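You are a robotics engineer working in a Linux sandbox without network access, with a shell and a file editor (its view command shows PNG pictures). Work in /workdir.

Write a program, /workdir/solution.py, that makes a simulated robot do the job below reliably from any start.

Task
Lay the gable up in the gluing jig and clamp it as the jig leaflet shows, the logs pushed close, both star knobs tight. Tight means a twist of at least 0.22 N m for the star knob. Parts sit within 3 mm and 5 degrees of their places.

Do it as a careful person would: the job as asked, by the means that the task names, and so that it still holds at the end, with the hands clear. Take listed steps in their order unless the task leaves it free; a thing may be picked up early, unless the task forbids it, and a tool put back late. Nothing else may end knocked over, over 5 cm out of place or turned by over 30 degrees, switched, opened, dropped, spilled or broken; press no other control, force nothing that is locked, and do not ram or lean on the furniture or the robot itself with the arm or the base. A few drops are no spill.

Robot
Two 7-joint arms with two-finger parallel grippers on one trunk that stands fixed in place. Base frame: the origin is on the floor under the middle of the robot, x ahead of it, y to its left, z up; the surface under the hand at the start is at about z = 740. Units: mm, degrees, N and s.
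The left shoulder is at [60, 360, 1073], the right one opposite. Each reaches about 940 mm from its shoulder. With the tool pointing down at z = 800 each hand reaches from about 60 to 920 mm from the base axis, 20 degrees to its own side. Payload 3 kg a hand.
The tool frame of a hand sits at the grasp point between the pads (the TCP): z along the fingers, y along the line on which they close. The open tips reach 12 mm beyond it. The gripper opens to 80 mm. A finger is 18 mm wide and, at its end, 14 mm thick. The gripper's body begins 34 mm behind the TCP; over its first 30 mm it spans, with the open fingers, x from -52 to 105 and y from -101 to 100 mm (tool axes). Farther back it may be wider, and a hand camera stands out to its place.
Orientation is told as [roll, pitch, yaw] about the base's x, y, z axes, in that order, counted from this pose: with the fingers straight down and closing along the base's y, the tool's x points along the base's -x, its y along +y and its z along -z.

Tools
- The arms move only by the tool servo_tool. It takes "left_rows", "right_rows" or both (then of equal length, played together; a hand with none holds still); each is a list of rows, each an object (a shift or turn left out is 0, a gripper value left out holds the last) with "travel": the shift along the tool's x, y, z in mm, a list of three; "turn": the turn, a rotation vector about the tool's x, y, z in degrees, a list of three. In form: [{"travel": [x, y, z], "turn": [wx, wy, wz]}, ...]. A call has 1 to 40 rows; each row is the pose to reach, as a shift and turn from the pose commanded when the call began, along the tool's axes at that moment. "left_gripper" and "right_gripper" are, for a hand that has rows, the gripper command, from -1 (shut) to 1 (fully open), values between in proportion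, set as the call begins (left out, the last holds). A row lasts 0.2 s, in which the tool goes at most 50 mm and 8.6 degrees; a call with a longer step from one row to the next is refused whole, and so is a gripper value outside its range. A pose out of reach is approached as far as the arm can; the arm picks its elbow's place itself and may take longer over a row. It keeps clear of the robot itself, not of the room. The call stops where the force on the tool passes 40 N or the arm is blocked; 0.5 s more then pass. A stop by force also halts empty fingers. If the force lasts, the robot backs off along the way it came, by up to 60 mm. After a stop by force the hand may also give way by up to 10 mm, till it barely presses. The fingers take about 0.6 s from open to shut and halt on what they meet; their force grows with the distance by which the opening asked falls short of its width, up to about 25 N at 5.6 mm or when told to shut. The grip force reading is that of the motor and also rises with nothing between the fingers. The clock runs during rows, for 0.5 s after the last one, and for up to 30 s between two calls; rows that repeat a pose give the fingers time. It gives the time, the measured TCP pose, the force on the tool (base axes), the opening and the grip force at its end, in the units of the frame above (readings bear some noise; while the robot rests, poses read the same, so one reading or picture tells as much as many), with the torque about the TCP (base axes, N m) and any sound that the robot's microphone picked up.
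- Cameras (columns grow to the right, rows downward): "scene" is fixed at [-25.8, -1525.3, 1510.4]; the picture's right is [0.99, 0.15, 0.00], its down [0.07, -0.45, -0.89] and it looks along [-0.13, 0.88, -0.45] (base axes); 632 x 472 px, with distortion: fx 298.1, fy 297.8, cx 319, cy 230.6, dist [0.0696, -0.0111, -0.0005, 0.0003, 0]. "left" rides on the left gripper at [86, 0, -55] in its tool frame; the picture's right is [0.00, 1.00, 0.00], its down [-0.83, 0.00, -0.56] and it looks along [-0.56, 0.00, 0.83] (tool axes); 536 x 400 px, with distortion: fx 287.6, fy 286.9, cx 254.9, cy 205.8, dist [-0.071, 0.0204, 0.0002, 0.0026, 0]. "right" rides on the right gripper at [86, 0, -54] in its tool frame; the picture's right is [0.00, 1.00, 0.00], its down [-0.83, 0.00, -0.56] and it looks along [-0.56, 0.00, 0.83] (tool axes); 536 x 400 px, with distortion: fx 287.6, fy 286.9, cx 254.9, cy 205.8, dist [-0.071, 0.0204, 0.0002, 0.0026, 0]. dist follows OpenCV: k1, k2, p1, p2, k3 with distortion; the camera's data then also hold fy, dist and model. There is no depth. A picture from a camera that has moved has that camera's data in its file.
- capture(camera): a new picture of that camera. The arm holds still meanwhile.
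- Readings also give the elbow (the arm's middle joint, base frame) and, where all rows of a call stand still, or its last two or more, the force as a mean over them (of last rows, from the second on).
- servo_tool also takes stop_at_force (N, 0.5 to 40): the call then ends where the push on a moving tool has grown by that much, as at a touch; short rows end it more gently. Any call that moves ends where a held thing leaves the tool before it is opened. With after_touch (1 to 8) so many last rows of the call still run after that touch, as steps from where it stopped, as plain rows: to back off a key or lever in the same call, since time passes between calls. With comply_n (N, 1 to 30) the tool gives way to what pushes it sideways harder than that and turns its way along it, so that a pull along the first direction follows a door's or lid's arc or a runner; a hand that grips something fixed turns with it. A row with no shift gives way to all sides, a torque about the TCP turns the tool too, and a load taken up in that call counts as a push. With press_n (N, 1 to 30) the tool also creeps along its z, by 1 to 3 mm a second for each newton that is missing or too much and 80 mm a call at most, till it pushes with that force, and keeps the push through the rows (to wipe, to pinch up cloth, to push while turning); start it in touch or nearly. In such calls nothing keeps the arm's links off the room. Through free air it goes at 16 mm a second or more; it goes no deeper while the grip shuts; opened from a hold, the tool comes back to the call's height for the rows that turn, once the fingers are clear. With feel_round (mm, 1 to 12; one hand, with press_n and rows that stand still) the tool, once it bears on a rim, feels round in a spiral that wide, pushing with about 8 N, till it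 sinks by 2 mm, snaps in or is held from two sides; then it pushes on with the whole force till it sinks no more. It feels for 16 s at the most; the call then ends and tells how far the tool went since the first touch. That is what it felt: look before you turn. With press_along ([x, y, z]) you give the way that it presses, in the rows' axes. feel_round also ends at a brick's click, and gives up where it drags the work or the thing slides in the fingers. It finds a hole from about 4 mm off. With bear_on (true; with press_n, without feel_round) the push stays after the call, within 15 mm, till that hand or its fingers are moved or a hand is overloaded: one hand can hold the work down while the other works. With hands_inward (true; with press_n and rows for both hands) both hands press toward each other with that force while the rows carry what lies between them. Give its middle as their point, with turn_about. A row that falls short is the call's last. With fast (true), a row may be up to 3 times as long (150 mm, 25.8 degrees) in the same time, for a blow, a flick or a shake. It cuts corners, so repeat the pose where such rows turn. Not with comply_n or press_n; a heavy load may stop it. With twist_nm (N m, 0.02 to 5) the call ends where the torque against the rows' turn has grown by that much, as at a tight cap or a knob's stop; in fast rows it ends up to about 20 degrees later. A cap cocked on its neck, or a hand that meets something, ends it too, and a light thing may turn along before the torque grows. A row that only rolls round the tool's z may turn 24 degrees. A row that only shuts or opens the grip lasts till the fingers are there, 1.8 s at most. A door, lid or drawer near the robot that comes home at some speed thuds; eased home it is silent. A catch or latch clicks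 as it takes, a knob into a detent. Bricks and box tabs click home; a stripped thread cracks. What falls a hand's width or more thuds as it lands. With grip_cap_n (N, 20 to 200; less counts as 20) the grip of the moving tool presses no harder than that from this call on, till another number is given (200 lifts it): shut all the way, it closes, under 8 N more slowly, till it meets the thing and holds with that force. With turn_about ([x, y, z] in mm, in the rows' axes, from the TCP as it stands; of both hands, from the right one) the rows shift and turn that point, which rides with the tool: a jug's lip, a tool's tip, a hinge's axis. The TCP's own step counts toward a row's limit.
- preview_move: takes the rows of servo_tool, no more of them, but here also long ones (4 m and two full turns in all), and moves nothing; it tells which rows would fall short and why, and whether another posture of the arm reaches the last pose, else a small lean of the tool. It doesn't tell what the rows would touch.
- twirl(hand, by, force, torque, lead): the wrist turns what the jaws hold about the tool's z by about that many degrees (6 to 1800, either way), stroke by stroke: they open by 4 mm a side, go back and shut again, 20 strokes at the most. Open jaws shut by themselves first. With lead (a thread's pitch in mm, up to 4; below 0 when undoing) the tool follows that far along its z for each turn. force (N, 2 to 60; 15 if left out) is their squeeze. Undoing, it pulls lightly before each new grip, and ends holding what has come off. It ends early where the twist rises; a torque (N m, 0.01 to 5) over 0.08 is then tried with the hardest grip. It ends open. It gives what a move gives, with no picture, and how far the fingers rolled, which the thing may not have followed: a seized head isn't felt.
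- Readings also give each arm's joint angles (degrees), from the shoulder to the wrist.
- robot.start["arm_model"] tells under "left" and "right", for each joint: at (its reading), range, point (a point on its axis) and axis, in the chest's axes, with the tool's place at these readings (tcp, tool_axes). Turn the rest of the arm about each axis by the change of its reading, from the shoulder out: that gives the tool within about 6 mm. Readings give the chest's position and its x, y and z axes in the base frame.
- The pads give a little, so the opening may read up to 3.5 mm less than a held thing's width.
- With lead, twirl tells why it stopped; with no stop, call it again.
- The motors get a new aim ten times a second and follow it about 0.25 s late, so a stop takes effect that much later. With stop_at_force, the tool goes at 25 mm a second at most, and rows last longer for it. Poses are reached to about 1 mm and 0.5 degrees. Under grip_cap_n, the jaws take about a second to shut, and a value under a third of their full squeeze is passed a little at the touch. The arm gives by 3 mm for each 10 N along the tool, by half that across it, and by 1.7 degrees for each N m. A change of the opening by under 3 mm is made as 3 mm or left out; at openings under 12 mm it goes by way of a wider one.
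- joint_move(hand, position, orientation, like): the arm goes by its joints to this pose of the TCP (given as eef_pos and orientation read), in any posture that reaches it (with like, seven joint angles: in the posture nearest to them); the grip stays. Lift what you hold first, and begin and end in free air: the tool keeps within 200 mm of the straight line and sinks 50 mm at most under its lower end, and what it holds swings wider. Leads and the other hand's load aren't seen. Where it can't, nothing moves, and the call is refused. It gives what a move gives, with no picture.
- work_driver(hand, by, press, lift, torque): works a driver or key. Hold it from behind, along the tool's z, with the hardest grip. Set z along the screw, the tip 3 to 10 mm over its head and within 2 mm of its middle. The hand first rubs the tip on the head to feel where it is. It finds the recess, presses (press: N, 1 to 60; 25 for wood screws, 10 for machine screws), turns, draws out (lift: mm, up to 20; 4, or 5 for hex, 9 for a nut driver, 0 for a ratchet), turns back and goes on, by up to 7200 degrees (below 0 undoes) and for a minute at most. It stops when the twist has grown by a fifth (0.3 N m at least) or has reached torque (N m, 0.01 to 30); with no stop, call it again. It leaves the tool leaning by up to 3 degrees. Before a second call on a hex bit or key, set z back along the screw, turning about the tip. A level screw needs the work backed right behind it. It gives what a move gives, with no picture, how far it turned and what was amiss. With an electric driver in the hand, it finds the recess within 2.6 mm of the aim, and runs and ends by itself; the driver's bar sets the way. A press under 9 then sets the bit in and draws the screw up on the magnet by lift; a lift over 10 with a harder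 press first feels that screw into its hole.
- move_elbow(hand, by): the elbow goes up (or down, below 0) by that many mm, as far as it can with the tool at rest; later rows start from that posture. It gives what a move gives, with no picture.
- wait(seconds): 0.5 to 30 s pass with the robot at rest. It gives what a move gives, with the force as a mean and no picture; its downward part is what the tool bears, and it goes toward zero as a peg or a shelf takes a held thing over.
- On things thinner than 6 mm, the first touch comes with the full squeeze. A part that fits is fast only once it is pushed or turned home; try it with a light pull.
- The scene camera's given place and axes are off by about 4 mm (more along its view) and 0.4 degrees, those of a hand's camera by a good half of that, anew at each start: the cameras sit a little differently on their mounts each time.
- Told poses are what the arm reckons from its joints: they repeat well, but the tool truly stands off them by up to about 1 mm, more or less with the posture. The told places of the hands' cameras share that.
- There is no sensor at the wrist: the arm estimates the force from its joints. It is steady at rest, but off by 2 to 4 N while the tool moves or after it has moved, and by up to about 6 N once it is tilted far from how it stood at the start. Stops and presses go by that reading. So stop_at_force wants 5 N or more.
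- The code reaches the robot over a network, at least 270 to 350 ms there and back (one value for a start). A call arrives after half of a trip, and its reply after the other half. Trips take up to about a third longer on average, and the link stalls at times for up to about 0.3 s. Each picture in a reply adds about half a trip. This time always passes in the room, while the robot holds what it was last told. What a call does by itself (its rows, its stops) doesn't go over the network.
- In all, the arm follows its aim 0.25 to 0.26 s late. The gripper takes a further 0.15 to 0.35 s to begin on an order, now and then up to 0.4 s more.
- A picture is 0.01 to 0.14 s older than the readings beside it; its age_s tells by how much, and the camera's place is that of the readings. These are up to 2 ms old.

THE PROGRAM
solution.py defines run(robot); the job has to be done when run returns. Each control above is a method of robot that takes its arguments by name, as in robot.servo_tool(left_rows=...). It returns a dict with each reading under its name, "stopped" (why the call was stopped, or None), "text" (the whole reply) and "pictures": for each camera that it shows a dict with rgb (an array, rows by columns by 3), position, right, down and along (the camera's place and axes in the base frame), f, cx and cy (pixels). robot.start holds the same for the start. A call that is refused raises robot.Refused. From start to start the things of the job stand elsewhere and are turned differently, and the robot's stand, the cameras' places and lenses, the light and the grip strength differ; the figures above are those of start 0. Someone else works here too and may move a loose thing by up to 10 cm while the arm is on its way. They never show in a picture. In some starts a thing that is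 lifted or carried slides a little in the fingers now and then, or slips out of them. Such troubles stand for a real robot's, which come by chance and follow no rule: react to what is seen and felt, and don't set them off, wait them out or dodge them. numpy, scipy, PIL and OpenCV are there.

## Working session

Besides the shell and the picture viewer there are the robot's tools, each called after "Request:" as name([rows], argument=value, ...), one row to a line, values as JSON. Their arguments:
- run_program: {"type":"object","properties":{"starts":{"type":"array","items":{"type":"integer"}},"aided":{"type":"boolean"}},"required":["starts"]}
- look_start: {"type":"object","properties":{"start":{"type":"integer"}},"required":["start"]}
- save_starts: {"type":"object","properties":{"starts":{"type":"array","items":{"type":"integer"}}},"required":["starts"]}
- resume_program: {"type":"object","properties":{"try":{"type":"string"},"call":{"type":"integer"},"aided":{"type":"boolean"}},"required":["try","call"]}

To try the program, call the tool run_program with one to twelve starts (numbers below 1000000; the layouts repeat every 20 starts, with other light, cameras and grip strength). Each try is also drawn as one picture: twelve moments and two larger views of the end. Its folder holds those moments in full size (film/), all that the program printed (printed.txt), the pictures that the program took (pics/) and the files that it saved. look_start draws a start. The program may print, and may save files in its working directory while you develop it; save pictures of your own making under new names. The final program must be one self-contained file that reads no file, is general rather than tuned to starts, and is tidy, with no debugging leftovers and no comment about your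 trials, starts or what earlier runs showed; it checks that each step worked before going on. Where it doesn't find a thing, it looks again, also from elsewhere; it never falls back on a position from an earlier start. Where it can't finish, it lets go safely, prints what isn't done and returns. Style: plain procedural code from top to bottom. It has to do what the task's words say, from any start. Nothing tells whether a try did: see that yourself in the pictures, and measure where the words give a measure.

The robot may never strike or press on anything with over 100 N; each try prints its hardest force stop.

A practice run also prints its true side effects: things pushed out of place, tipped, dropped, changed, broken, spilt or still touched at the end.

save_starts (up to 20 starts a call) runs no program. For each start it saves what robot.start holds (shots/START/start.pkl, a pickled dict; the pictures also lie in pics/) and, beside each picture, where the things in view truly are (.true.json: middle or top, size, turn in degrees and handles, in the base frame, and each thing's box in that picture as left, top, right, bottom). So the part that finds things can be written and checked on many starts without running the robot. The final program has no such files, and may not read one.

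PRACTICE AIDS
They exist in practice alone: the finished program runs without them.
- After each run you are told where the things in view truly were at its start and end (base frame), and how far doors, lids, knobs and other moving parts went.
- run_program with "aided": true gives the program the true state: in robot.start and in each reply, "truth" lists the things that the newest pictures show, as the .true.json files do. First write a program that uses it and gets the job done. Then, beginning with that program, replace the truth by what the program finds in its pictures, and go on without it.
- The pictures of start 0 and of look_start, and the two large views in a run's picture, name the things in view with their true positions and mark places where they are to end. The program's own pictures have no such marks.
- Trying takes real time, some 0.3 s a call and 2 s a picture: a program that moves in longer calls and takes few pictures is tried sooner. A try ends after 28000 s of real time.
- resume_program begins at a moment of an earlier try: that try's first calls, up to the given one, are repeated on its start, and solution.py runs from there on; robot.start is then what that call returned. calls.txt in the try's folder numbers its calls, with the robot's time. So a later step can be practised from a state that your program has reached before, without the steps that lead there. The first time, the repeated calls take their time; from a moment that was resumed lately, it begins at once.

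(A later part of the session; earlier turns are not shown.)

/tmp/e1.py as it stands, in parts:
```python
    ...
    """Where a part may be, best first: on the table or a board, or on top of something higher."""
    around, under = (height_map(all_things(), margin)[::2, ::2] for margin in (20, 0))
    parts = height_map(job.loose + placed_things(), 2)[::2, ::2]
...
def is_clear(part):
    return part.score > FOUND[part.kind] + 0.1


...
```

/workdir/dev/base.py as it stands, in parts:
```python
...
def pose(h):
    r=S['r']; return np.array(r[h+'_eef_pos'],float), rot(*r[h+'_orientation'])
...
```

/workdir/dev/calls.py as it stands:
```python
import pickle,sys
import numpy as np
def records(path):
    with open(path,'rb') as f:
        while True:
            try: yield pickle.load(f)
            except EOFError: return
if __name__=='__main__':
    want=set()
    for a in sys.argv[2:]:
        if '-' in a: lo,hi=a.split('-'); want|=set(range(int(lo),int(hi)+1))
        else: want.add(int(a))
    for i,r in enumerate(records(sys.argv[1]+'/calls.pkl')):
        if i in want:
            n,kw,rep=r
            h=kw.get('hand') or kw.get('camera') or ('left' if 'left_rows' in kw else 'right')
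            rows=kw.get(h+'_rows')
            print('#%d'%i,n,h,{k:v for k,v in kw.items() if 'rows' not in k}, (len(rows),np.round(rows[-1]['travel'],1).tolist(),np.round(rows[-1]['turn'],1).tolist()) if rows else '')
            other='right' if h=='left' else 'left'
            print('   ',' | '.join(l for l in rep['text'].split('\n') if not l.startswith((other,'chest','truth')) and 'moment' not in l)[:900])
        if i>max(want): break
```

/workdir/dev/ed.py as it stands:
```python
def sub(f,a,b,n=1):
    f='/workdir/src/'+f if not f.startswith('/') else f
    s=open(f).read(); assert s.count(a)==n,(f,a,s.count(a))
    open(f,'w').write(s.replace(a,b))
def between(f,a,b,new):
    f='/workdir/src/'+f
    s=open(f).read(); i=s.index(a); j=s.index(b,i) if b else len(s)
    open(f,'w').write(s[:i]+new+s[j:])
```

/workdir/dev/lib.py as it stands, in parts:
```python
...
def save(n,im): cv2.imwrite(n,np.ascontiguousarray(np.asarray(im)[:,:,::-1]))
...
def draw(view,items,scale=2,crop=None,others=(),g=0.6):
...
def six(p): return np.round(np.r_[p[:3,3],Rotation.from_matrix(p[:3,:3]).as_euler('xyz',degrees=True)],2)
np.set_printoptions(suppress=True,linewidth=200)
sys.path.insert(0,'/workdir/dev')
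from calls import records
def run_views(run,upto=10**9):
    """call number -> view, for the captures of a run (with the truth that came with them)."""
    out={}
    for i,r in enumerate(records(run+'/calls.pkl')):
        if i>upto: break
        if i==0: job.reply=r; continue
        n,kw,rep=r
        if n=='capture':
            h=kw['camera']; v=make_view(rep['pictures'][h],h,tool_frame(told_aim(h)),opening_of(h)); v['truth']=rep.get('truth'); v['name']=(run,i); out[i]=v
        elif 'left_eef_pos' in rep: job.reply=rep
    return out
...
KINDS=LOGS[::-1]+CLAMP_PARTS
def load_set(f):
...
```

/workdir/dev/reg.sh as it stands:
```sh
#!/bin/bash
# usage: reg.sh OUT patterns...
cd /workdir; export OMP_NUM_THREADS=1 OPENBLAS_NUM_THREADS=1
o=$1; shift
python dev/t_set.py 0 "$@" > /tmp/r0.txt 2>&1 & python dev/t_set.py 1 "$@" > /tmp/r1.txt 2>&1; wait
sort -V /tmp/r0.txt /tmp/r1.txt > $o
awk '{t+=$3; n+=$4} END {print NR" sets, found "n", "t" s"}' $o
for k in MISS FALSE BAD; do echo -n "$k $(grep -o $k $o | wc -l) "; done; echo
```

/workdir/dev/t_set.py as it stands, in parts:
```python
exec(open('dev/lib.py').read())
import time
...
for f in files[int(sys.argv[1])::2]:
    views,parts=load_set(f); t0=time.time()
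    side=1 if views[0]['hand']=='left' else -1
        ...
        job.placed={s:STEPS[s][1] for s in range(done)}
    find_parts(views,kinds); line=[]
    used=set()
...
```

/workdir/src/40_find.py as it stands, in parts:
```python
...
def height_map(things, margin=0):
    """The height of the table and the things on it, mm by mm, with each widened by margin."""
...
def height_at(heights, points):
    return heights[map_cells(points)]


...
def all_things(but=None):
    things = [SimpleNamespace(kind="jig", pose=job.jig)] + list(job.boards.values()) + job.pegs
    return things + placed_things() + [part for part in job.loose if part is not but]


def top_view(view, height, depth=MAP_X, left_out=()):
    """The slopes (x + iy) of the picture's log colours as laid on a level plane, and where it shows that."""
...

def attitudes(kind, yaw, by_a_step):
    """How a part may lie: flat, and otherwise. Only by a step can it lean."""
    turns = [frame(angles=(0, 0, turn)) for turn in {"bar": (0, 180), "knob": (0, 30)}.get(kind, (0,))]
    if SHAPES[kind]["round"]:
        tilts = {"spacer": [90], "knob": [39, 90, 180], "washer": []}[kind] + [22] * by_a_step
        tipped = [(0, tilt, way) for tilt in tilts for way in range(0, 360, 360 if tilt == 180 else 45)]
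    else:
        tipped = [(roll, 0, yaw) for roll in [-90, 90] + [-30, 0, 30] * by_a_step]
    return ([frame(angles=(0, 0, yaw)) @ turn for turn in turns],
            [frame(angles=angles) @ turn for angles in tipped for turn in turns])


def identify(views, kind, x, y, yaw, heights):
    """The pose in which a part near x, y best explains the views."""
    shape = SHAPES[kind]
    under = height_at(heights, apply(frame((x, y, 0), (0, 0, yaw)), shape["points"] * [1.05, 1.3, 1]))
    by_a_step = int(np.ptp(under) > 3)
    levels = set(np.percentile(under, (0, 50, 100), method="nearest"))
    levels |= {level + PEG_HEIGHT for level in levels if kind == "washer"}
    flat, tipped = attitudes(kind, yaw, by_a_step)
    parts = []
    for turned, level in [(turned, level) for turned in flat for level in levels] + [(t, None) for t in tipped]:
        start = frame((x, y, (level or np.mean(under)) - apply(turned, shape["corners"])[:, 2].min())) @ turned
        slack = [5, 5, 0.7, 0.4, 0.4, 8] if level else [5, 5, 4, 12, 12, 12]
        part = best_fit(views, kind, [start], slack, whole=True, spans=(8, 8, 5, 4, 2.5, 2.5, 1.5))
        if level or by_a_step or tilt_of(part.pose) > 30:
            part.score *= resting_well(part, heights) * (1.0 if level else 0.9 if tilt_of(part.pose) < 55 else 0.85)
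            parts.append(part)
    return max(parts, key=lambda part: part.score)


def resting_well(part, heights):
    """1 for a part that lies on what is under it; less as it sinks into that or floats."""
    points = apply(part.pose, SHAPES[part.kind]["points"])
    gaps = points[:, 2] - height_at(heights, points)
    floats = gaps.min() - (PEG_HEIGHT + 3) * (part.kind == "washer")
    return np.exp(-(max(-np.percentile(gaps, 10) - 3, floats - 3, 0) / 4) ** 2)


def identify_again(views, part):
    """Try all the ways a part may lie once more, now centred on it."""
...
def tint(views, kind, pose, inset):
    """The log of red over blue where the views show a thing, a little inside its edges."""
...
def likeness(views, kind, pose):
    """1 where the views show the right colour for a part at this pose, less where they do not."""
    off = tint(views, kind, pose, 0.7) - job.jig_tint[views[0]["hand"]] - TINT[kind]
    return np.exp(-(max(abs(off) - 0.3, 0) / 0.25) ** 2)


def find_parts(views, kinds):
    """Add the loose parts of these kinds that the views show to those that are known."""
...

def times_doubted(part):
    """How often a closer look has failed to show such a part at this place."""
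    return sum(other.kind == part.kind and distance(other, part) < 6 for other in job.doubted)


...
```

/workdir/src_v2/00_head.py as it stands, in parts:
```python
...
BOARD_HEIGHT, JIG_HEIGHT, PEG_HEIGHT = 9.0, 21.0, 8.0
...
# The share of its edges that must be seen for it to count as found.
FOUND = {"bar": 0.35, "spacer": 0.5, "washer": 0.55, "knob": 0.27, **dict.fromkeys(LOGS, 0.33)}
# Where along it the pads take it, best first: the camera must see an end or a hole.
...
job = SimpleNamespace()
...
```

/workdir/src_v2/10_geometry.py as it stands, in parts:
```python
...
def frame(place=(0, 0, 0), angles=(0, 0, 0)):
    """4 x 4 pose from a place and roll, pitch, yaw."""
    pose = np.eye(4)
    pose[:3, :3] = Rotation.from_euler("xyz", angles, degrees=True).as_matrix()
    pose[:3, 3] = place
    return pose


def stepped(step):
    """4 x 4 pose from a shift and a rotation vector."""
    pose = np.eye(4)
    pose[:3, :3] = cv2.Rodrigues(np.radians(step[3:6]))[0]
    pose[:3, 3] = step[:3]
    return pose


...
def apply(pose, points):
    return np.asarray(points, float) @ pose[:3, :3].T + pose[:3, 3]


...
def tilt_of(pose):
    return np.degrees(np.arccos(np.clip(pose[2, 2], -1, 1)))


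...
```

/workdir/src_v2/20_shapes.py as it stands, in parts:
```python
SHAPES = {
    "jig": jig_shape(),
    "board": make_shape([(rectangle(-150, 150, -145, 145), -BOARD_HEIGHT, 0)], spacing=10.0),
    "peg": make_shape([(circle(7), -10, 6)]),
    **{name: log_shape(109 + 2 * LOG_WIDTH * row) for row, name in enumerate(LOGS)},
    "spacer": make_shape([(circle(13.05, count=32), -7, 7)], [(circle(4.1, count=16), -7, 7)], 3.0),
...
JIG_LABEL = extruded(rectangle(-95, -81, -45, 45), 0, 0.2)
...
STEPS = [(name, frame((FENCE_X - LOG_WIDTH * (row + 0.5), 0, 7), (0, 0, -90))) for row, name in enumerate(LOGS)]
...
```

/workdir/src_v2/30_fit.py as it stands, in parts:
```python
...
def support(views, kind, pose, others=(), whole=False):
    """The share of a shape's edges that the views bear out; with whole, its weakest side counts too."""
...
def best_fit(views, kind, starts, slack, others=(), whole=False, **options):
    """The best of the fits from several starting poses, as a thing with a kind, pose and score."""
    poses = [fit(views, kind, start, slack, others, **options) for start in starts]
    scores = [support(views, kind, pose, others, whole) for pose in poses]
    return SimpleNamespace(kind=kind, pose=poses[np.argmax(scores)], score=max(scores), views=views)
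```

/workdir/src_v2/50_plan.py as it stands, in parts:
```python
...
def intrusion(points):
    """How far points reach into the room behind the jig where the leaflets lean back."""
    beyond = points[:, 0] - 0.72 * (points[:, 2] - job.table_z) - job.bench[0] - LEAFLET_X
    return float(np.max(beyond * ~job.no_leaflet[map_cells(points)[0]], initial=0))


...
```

```bash
cd /workdir; cp dev/r_new.txt dev/r_base_hard.txt; sed -i "s#^F=.*#F='40_find.py'#" /tmp/e1.py; python /tmp/e1.py && sed -i 's/    around, under = (height_map(all_things(), margin)\[::2, ::2\] for margin in (20, 0))/    around = height_map(all_things(), 20)[::2, ::2]/' src/40_find.py && grep -n "around" src/40_find.py && (dev/reg.sh dev/r_new.txt $(cat dev/hard.txt) > /tmp/reg.out &) ; sleep 560; cat /tmp/reg.out; cat /tmp/r0.txt /tmp/r1.txt | sort -V | cut -c1-200
```

```text
181:    around = height_map(all_things(), 20)[::2, ::2]
184:              for x, y, yaw, match in spot(tops, kind, count, (around > level - 23) & (parts < level - 9))]
33 sets, found 126, 672 s
MISS 17 FALSE 10 BAD 8 
016:160_248 y-7 18s 4 
016:160_266 y-536 16s 5 
016:160_282 y-53 18s 4 
016:160_306 y-7 18s 2 FALSE knob [131,-274,761,-3,37,34] 0.28 | MISS spacer [42,-108,774] T90 n3
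016:160_332 y-370 18s 5 MISS spacer [42,-108,774] T90 n2 | MISS knob [54,-434,759] T0 n3
016:160_340 y-53 19s 3 MISS spacer [42,-108,774] T90 n3
016:160_358 y-580 16s 5 BAD knob 0.30 e11.0 T33/39 Y0 n1
016:160_426 y-580 15s 4 BAD knob 0.29 e10.2 T34/39 Y0 n1
016:160_476 y-59 22s 3 MISS spacer [42,-108,774] T90 n2
016:160_510 y-24 21s 2 MISS spacer [42,-108,774] T90 n2
016:163_224 y-326 20s 4 MISS bar [-17,-83,779] T9 n2
016:163_256 y-9 16s 4 BAD knob 0.28 e7.4 T179/0 Y0 n1
016:163_290 y-55 20s 3 BAD knob 0.29 e5.9 T179/0 Y0 n1 | MISS bar [-17,-83,779] T9 n3
016:163_524 y-9 13s 0 MISS knob [-44,-3,794] T90 n3
016:163_584 y-55 13s 1 knob 0.34 e1.1 T89/90 Y0 n3
016:171_82 y326 24s 1 FALSE knob [169,24,754,0,43,-20] 0.48
016:171_118 y3 31s 4 FALSE bar [-71,-239,759,-1,-1,-90] 0.40 | FALSE knob [-122,-294,760,0,0,30] 0.27 | MISS eaves log [5,301,756] T0 n2
016:172_212 y-372 13s 7 
016:172_220 y-58 20s 4 
016:172_280 y-372 14s 7 
016:172_386 y-15 16s 3 
016:172_420 y-59 17s 3 
016:172_446 y-15 20s 3 bar 0.37 e1.9 T89/90 Y0 n3
016:172_480 y-59 21s 2 MISS bar [-16,-56,786] T90 n3
016:172_548 y-58 22s 2 MISS bar [-16,-56,786] T90 n3
016:174_67 y325 31s 2 FALSE knob [185,34,754,1,42,-22] 0.43
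016:174_131 y1 34s 6 bar 0.42 e0.9 T0/0 Y0 n1 | FALSE knob [62,-257,760,0,0,48] 0.30 | BAD knob 0.30 e5.9 T179/0 Y0 n1 | MISS eaves log [-20,298,756] T0 n2 | MISS knob [-48,-245,759] T0 n2
016:174_140 y-324 25s 8 FALSE upper log [-25,-135,773,113,-1,0] 0.34
016:174_179 y535 24s 1 eaves log 0.39 e1.0 T0/0 Y0 n2
016:174_195 y46 31s 7 eaves log 0.43 e1.1 T0/0 Y0 n1 | BAD knob 0.33 e9.5 T37/0 Y0 n1 | BAD knob 0.33 e7.6 T177/0 Y0 n1
016:174_238 y1 34s 5 FALSE eaves log [-64,14,771,1,3,-91] 0.38 | bar 0.43 e0.9 T0/0 Y0 n1 | FALSE knob [62,-257,761,0,0,48] 0.30 | BAD knob 0.28 e6.0 T179/0 Y0 n1 | MISS eaves log [-20,298,756] T0 n2 
016:174_348 y-4 21s 4 FALSE knob [63,-258,761,0,0,-11] 0.27
016:179_149 y-322 11s 8 spacer 0.57 e1.5 T32/34 Y0 n2
```

```bash
cd /workdir; export OMP_NUM_THREADS=1 OPENBLAS_NUM_THREADS=1; python - <<'E'
s=open('dev/t_set.py').read()
i=s.index("    views,parts=load_set(f)"); j=s.index("    find_parts(views,kinds)")
body=s[i:j].replace("; t0=time.time()","")
open('dev/lib.py','a').write("def prep(f):\n    f=f if '/' in f else 'dev/set/%s.pkl'%f\n"+body+"    return views,parts,kinds,off\n")
open('dev/t_set.py','w').write(s[:i]+"    views,parts,kinds,off=prep(f); t0=time.time()\n"+s[j:])
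E
cat > dev/t_why.py <<'E'
exec(open('dev/lib.py').read())
# args: set:kind[:x,y,z,r,p,y relative to the jig]
rows=[]
for a in sys.argv[1:]:
    f,kind,*rest=a.split(':'); kind=[k for k in KINDS if kind in k][0]
    views,parts,kinds,off=prep(f); heights=height_map(all_things())
    fittings = [apply(job.jig, piece) for piece in SHAPES["jig"]["pieces"][1:] + [JIG_LABEL]]
    if rest:
        v=np.array(eval(rest[0]),float); pose=frame(v[:3]+np.r_[job.jig[:2,3],0],v[3:]); p=best_fit(views,kind,[pose],[1,1,1,1,1,1],whole=True); c=pose[:3,3]
    else:
        q=min([q for q in parts if q.kind==kind],key=lambda q:np.linalg.norm(q.centre[:2]-job.jig[:2,3])); c=q.centre
        p=identify(views,kind,*q.centre[:2],q.yaw,heights); print('  first',six(p.pose),round(p.score,2)); p=identify_again(views,p)
    tops = {level: [top_view(view, level, job.jig[0, 3] + np.array([-270, 195]), fittings) for view in views] for level in job.table_z + np.array([21, 35, 49])}
    C=candidates(tops,kind,11)
    print(a,c,six(p.pose),'score %.2f raw %.2f rest %.2f like %.2f tint %.2f'%(p.score,support(views,kind,p.pose,whole=True),resting_well(p,heights),likeness(views,kind,p.pose),tint(views,kind,p.pose,.7)-job.jig_tint[views[0]['hand']]),
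          'cands',[(i,int(l-job.table_z),int(x-c[0]),int(y-c[1]),int(w),round(likeness(views,kind,frame((x,y,l-7),(0,0,w))),1)) for i,(l,x,y,w) in enumerate(C) if np.hypot(x-c[0],y-c[1])<30],len(C))
    big=not SHAPES[kind]['round']
    rows.append(np.hstack([cv2.resize(draw(v,[(kind,p.pose)],scale=2 if big else 4,crop=(450,300)),(450,300)) for v in views]))
save('/tmp/a.png',np.vstack(rows))
E
python dev/t_why.py 016_start160_306:spacer 016_start163_290:bar 016_start163_524:knob 016_start171_82:knob:169,24,754,0,43,-20 016_start174_238:lower 2>&1 | sed 's/np.float64//g'
```

```text
  first [661.28 -87.49 774.77 175.94  89.94 -36.27] 0.45
016_start160_306:spacer [662. -88. 774.] [ 661.21  -87.35  774.96 -165.3    89.9   -17.15] score 0.50 raw 0.55 rest 1.00 like 1.00 tint 0.10 cands [(4, 35, 4, -4, 55, (1.0))] 18
  first [ 653.07 -113.79  777.45    4.81    7.35  -17.26] 0.61
016_start163_290:bar [ 653. -113.  779.] [ 653.13 -113.7   777.98    4.      7.86  -17.27] score 0.60 raw 0.67 rest 1.00 like 1.00 tint 0.62 cands [(0, 35, -1, -1, 161, (1.0)), (2, 49, -3, -1, 161, (1.0)), (7, 21, 1, -5, 165, (1.0)), (8, 35, 27, -9, 161, (1.0)), (14, 35, -3, -23, 0, (0.5)), (20, 49, 7, 19, 0, (0.3)), (21, 49, -1, -23, 0, (0.2)), (22, 49, 19, -5, 161, (1.0))] 33
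  first [625.32 -33.23 793.29  89.16  60.6  178.88] 0.29
016_start163_524:knob [625. -33. 794.] [625.32 -33.23 793.28  88.99  60.65 178.71] score 0.31 raw 0.34 rest 1.00 like 1.00 tint -0.56 cands [(0, 49, 1, 5, 0, (1.0)), (25, 49, -19, -13, 0, (0.7))] 33
016_start171_82:knob:169,24,754,0,43,-20 [739.  -6. 754.] [739.11  -6.11 754.15   0.22  43.13 -19.99] score 0.52 raw 0.52 rest 1.00 like 1.00 tint -0.34 cands [(7, 21, -1, 4, 57, (0.7))] 24
  first [455.85 117.66 768.38   0.22  -0.06 -92.25] 0.78
016_start174_238:lower [456. 117. 768.] [455.85 117.66 768.38   0.22  -0.06 -92.25] score 0.78 raw 0.78 rest 1.00 like 1.00 tint -0.19 cands [(0, 35, 0, 1, 268, (1.0)), (3, 21, 6, 1, 268, (1.0))] 29
```

View /tmp/a.png

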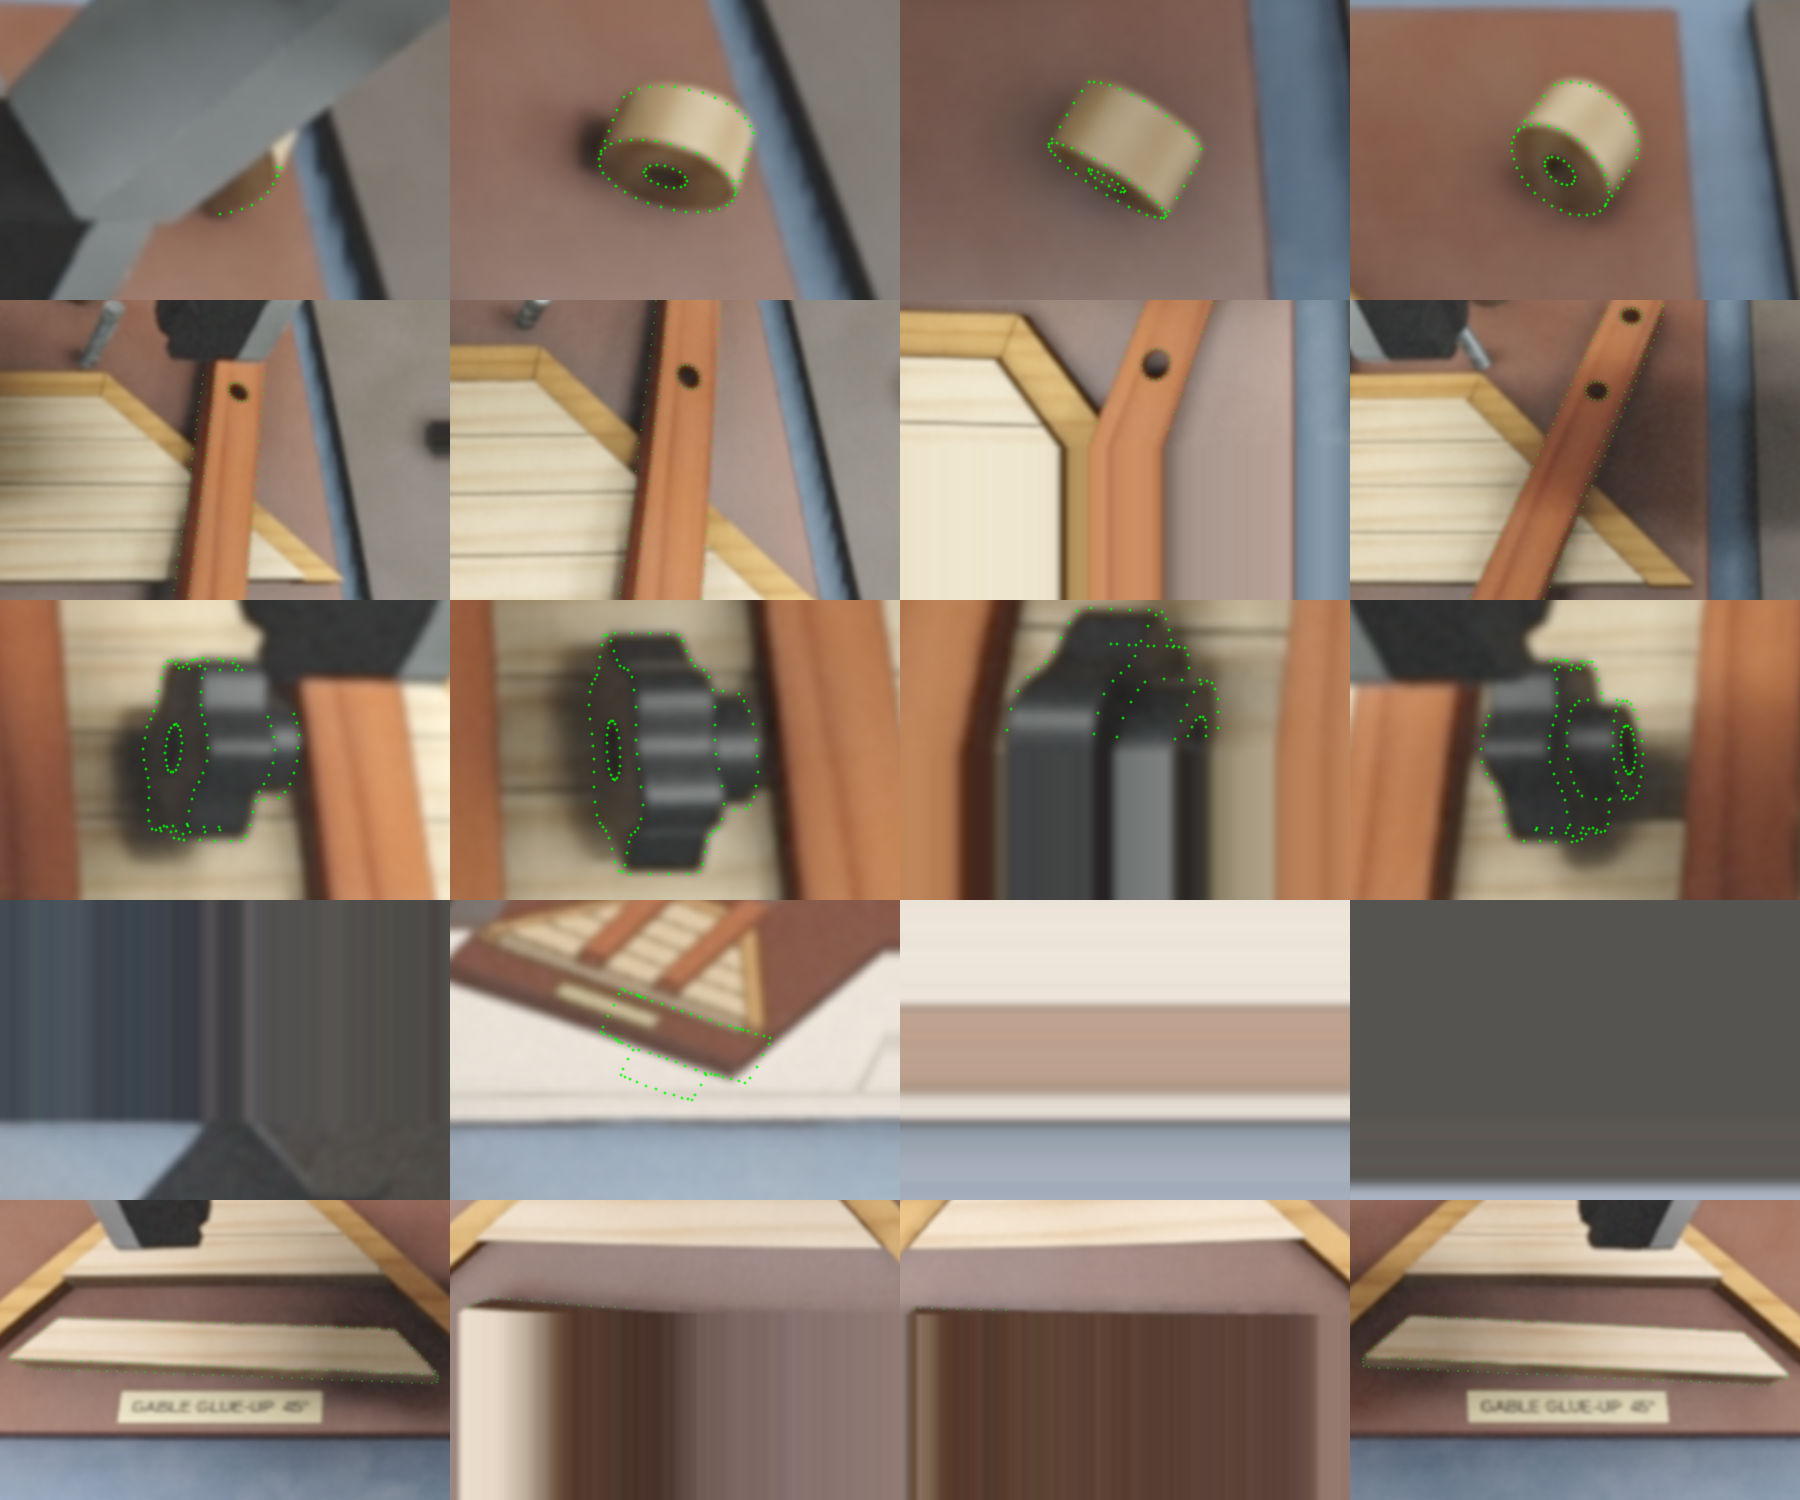

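```bash
cd /workdir; export OMP_NUM_THREADS=1 OPENBLAS_NUM_THREADS=1; cat > dev/t_moved.py <<'E'
exec(open('dev/lib.py').read())
for run in sorted(glob.glob('runs/0*')):
    if not os.path.exists(run+'/calls.pkl') or run[5:8] in ('011','012','013','014'): continue
    last={}; J=None; out=[]
    try:
      for i,r in enumerate(records(run+'/calls.pkl')):
        rep=r if i==0 else r[2]
        if i and 'left_gripper_width' in rep and min(rep['left_gripper_width'],rep['right_gripper_width'])<36:
            h='left' if rep['left_gripper_width']<36 else 'right'
            for k in list(last):
                if np.linalg.norm(np.array(last[k][0][:2])-rep[h+'_eef_pos'][:2])<90: del last[k]
        for t in rep.get('truth') or []:
            if 'gluing' in t['name'] and J is None: J=np.array(t['centre'])
            if 'size' not in t or not any(k.split()[-1] in t['name'] for k in KINDS) or 'leaflet' in t['name']: continue
            n=t['name']; c=np.array(t['centre'])
            if sum(u['name']==n for u in rep['truth'])>1: continue
            if n in last and 15<np.linalg.norm(last[n][0]-c)<110 and ('log' in n): out.append('%s %s->%s y%d->%d t%d'%(n[:5],(last[n][0]-J).astype(int).tolist()[:2],(c-J).astype(int).tolist()[:2],last[n][1],t['yaw'],t['tilt']))
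            last[n]=(c,t['yaw'])
    except Exception as e: out.append(str(e)[:30])
    if out: print(run[5:],' | '.join(out).replace(', ',','))
E
python dev/t_moved.py; grep -i -m3 leaflet truth_all.txt | cut -c1-300
```

```text
010_start126 lower [-125,317]->[-76,287] y-90->-89 t0
015_start141 eaves [5,301]->[62,306] y-90->-90 t0 | eaves [62,306]->[93,309] y-90->-90 t0
015_start145 eaves [5,301]->[46,311] y-90->-90 t0 | eaves [46,311]->[88,321] y-90->-90 t0
015_start158 eaves [-3,303]->[-12,225] y-91->-101 t3
016_start160 peak  [-60,375]->[-53,301] y-118->-108 t0 | lower [-141,231]->[-125,173] y-74->-104 t90
016_start163 peak  [-57,164]->[8,136] y-89->-69 t90
016_start172 lower [-96,162]->[-86,109] y-91->-89 t0
016_start174 upper [-53,94]->[-51,32] y-93->-82 t0 | lower [-75,38]->[-64,-3] y-88->-92 t0 | eaves [-20,298]->[39,290] y93->93 t0 | eaves [39,290]->[58,288] y93->93 t0
016_start179 eaves [-13,241]->[-29,186] y-90->-88 t20
   jig leaflet        [872, 54, 873] -89  
   jig leaflet        [875, -4, 873] -92  
   bed leaflet        [789, -350, 873] -90  
```

```bash
cd /workdir; export OMP_NUM_THREADS=1 OPENBLAS_NUM_THREADS=1; cat > /tmp/e2.py <<'E'
import sys; sys.path.insert(0,'/workdir/dev')
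from ed import *
F='40_find.py'
between(F,'def attitudes','def resting_well','''def attitudes(kind, yaw, by_a_step):
    """How a part may lie: flat, and otherwise. Only by a step can it lean."""
    turns = [frame(angles=(0, 0, turn)) for turn in {"bar": (0, 180), "knob": (0, 30)}.get(kind, (0,))]
    if SHAPES[kind]["round"]:
        tilts = {"spacer": [90], "knob": [37, 90, 180], "washer": []}[kind] + [22] * by_a_step
        tipped = [(0, tilt, yaw + way) for tilt in tilts for way in range(0, 360, 360 if tilt == 180 else 45)]
    else:
        tipped = [(roll, 0, yaw) for roll in [-90, 90] + [-30, 0, 30] * by_a_step]
    return ([frame(angles=(0, 0, yaw)) @ turn for turn in turns],
            [frame(angles=angles) @ turn for angles in tipped for turn in turns])


def settled(kind, pose, heights):
    """The pose in which a log or bar comes to rest, sinking and sloping along its length."""
    across, poses = np.cross([0, 0, 1], pose[:3, 0]), []
    for slope in range(-21, 22, 3):
        sloped = pose.copy()
        sloped[:3, :3] = stepped(np.r_[0, 0, 0, slope * across])[:3, :3] @ pose[:3, :3]
        points = apply(sloped, SHAPES[kind]["points"])
        sloped[2, 3] += np.percentile(height_at(heights, points) - points[:, 2], 99)
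        poses.append(sloped)
    return min(poses, key=lambda sloped: sloped[2, 3])


def identify(views, kind, x, y, yaw, heights):
    """The pose in which a part near x, y best explains the views."""
    def standing(turned, level):
        return frame((x, y, level - apply(turned, shape["corners"])[:, 2].min())) @ turned

    shape = SHAPES[kind]
    under = height_at(heights, apply(frame((x, y, 0), (0, 0, yaw)), shape["points"] * [1.05, 1.3, 1]))
    by_a_step = int(np.ptp(under) > 3)
    levels = set(np.percentile(under, (0, 50, 85, 100), method="nearest"))
    levels |= {level + PEG_HEIGHT for level in levels if kind == "washer"}
    flat, tipped = attitudes(kind, yaw, by_a_step)
    guesses = [(standing(turned, level), [5, 5, 0.7, 0.4, 0.4, 8]) for turned in flat for level in levels]
    for turned in tipped:
        start = standing(turned, np.mean(under))
        guesses.append((start, [5, 5, 4, 12, 12, 12] if by_a_step else [5, 5, 0.7, 1, 1, 12]))
        if by_a_step and not shape["round"]:
            guesses.append((settled(kind, start, heights), [5, 5, 4, 12, 12, 12]))
    parts = []
    for start, slack in guesses:
        part = best_fit(views, kind, [start], slack, whole=True, spans=(8, 8, 5, 4, 2.5, 2.5, 1.5))
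        part.score *= resting_well(part, heights) * (1.0 if slack[3] < 1 else 0.9 if tilt_of(part.pose) < 55 else 0.85)
        parts.append(part)
    return max(parts, key=lambda part: part.score)


''')
between(F,'def is_clear','def times_doubted','''def is_clear(part):
    return part.score > FOUND[part.kind] + 0.1


def count_missing(kind):
    return sum(name == kind for name, _ in STEPS[len(job.placed):]) - sum(part.kind == kind for part in job.loose)


def parts_seen(views, tops, kind):
    """What may be the missing parts of a kind in the views, with their scores."""
    heights, missing = height_map(all_things()), count_missing(kind)
    parts, tried = [], []
    for level, x, y, yaw in candidates(tops, kind, missing + 9):
        if sum(part.score > FOUND[kind] + 0.2 for part in parts) >= missing or len(tried) > missing + 9:
            break
        if (likeness(views, kind, frame((x, y, level - 7), (0, 0, yaw))) < 0.3
                or any(np.abs(np.subtract(other, (x, y, yaw))).max() < 4 for other in tried)):
            continue
        tried.append((x, y, yaw))
        part = identify(views, kind, x, y, yaw, heights)
        if part.score > 0.6 * FOUND[kind]:
            part = identify_again(views, part)
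            in_a_leaflet = intrusion(part.pose[None, :3, 3]) > 0
            part.score *= likeness(views, kind, part.pose) * 0.85 ** times_doubted(part) * 0.55 ** in_a_leaflet
            parts = [other for other in parts if distance(other, part) > 12 or other.score > part.score]
            if part.score > FOUND[kind] and all(distance(other, part) > 12 for other in parts):
                parts.append(part)
    return parts


def note_parts(parts):
    """Add parts to the loose ones, best first, as far as they are missing and do not coincide with others."""
    for part in sorted(parts, key=lambda part: FOUND[part.kind] - part.score):
        if count_missing(part.kind) > 0 and all(distance(other, part) > 12 for other in job.loose):
            job.loose.append(part)


def find_parts(views, kinds):
    """Add the loose parts of these kinds that the views show to those that are known; clear ones come first."""
    fittings = [apply(job.jig, piece) for piece in SHAPES["jig"]["pieces"][1:] + [JIG_LABEL]]
    depth = job.jig[0, 3] + np.array([-270, 195])
    tops = {level: [top_view(view, level, depth, fittings) for view in views]
            for level in job.table_z + np.array([21, 35, 49])}
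    unclear = [part for part in job.loose if not is_clear(part)]
    job.loose = [part for part in job.loose if is_clear(part)]
    for kind in kinds:
        parts = parts_seen(views, tops, kind) if count_missing(kind) else []
        note_parts(part for part in parts if is_clear(part))
        unclear += [part for part in parts if not is_clear(part)]
    note_parts(unclear)


def distance(thing, other):
    return np.linalg.norm(thing.pose[:3, 3] - other.pose[:3, 3])


''')
sub('00_head.py','"spacer": 0.5, "washer": 0.55','"spacer": 0.42, "washer": 0.55')
E
python /tmp/e2.py && (dev/reg.sh dev/r_new.txt $(cat dev/hard.txt) > /tmp/reg.out &) ; sleep 500; cat /tmp/reg.out; cat /tmp/r0.txt /tmp/r1.txt | sort -V | awk 'NF>4' | cut -c1-200
```

```text
33 sets, found 129, 685 s
MISS 14 FALSE 9 BAD 8 
016:160_306 y-7 20s 3 spacer 0.47 e1.3 T89/90 Y0 n3 | FALSE knob [131,-274,761,-3,37,34] 0.28
016:160_332 y-370 19s 5 MISS spacer [42,-108,774] T90 n2 | MISS knob [54,-434,759] T0 n3
016:160_340 y-53 20s 3 MISS spacer [42,-108,774] T90 n3
016:160_358 y-580 17s 5 BAD knob 0.30 e11.0 T33/39 Y0 n1
016:160_426 y-580 17s 4 BAD knob 0.29 e10.2 T34/39 Y0 n1
016:160_476 y-59 23s 3 MISS spacer [42,-108,774] T90 n2
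016:160_510 y-24 23s 2 MISS spacer [42,-108,774] T90 n2
016:163_224 y-326 19s 4 MISS bar [-17,-83,779] T9 n2
016:163_256 y-9 16s 4 BAD knob 0.28 e7.4 T179/0 Y0 n1
016:163_290 y-55 15s 4 BAD knob 0.29 e5.9 T179/0 Y0 n1
016:163_524 y-9 13s 0 MISS knob [-44,-3,794] T90 n3
016:163_584 y-55 12s 1 knob 0.34 e1.1 T89/90 Y0 n3
016:171_82 y326 26s 1 FALSE lower log [-5,134,771,66,-2,1] 0.34
016:171_118 y3 34s 4 FALSE bar [-71,-239,759,-1,-1,-90] 0.40 | FALSE knob [-122,-294,760,0,0,30] 0.27 | MISS eaves log [5,301,756] T0 n2
016:172_446 y-15 20s 3 bar 0.37 e1.9 T89/90 Y0 n3
016:172_480 y-59 22s 2 MISS bar [-16,-56,786] T90 n3
016:172_548 y-58 22s 2 MISS bar [-16,-56,786] T90 n3
016:174_131 y1 34s 6 bar 0.42 e0.9 T0/0 Y0 n1 | FALSE knob [62,-257,760,0,0,48] 0.30 | BAD knob 0.30 e5.9 T179/0 Y0 n1 | MISS eaves log [-20,298,756] T0 n2 | MISS knob [-48,-245,759] T0 n2
016:174_140 y-324 26s 8 FALSE upper log [-25,-135,773,113,0,0] 0.34
016:174_179 y535 17s 1 eaves log 0.39 e1.0 T0/0 Y0 n2
016:174_195 y46 31s 7 eaves log 0.43 e1.1 T0/0 Y0 n1 | BAD knob 0.33 e9.5 T37/0 Y0 n1 | BAD knob 0.33 e7.6 T177/0 Y0 n1
016:174_238 y1 35s 6 bar 0.43 e0.9 T0/0 Y0 n1 | FALSE eaves log [-64,14,771,1,3,-91] 0.38 | FALSE knob [62,-257,761,0,0,48] 0.30 | BAD knob 0.28 e6.0 T179/0 Y0 n1 | MISS eaves log [-20,298,756] T0 n2 
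016:174_348 y-4 22s 4 FALSE knob [63,-258,761,0,0,-11] 0.27
```

```bash
cd /workdir; export OMP_NUM_THREADS=1 OPENBLAS_NUM_THREADS=1; sed -i 's/q=min(\[q for q in parts if q.kind==kind\],key=lambda q:np.linalg.norm(q.centre\[:2\]-job.jig\[:2,3\]))/q=min([q for q in parts if q.kind==kind.strip("+")],key=lambda q:np.linalg.norm(q.centre[:2]-job.jig[:2,3])*(1-2*far))/; s/kind=\[k for k in KINDS if kind in k\]\[0\]/far="+" in kind; kind=[k for k in KINDS if kind.strip("+") in k][0]/' dev/t_why.py; python dev/t_why.py 016_start160_332:knob+ 016_start160_340:spacer 016_start160_510:spacer 016_start172_480:bar 016_start163_224:bar 2>&1 | sed 's/np.float64//g'
```

```text
  first [ 672.54 -413.92  760.49    0.02   -0.08   39.75] 0.69
016_start160_332:knob+ [ 674. -414.  759.] [ 672.5  -413.9   760.51    0.02   -0.07   39.76] score 0.69 raw 0.69 rest 1.00 like 1.00 tint -0.71 cands [(12, 21, 0, 14, 0, (1.0))] 22
  first [661.65 -87.34 774.67   0.84  89.84 -30.88] 0.47
016_start160_340:spacer [662. -88. 774.] [661.63 -87.34 774.74  66.72  89.14  35.03] score 0.51 raw 0.56 rest 1.00 like 1.00 tint 0.01 cands [(14, 35, 2, -2, 55, (1.0))] 27
  first [661.27 -87.48 774.64  -6.67  89.91 -40.46] 0.36
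016_start160_510:spacer [662. -88. 774.] [ 660.88  -87.18  775.13  -89.37   89.51 -121.4 ] score 0.44 raw 0.49 rest 1.00 like 1.00 tint 0.03 cands [(10, 35, 4, -2, 55, (1.0))] 23
  first [603.91  13.73 787.82  89.79   0.08 -21.67] 0.32
016_start172_480:bar [604.  14. 786.] [603.92  13.74 787.82  89.82   0.08 -21.67] score 0.34 raw 0.37 rest 1.00 like 1.00 tint 0.61 cands [(7, 49, -10, 4, 161, (1.0)), (12, 49, -4, -28, 0, (0.0)), (13, 49, 14, -6, 157, (1.0)), (19, 35, 28, -8, 161, (1.0))] 33
  first [ 652.88 -113.48  778.52    4.55    7.95  -17.27] 0.66
016_start163_224:bar [ 653. -113.  779.] [ 652.88 -113.48  778.53    4.54    7.95  -17.27] score 0.66 raw 0.74 rest 1.00 like 1.00 tint 0.57 cands [(1, 35, -5, -23, 0, (0.1)), (2, 21, -1, -13, 0, (0.1)), (9, 49, -17, -1, 157, (1.0)), (12, 35, 27, 11, 0, (0.9)), (16, 35, 25, -11, 161, (1.0))] 21
```

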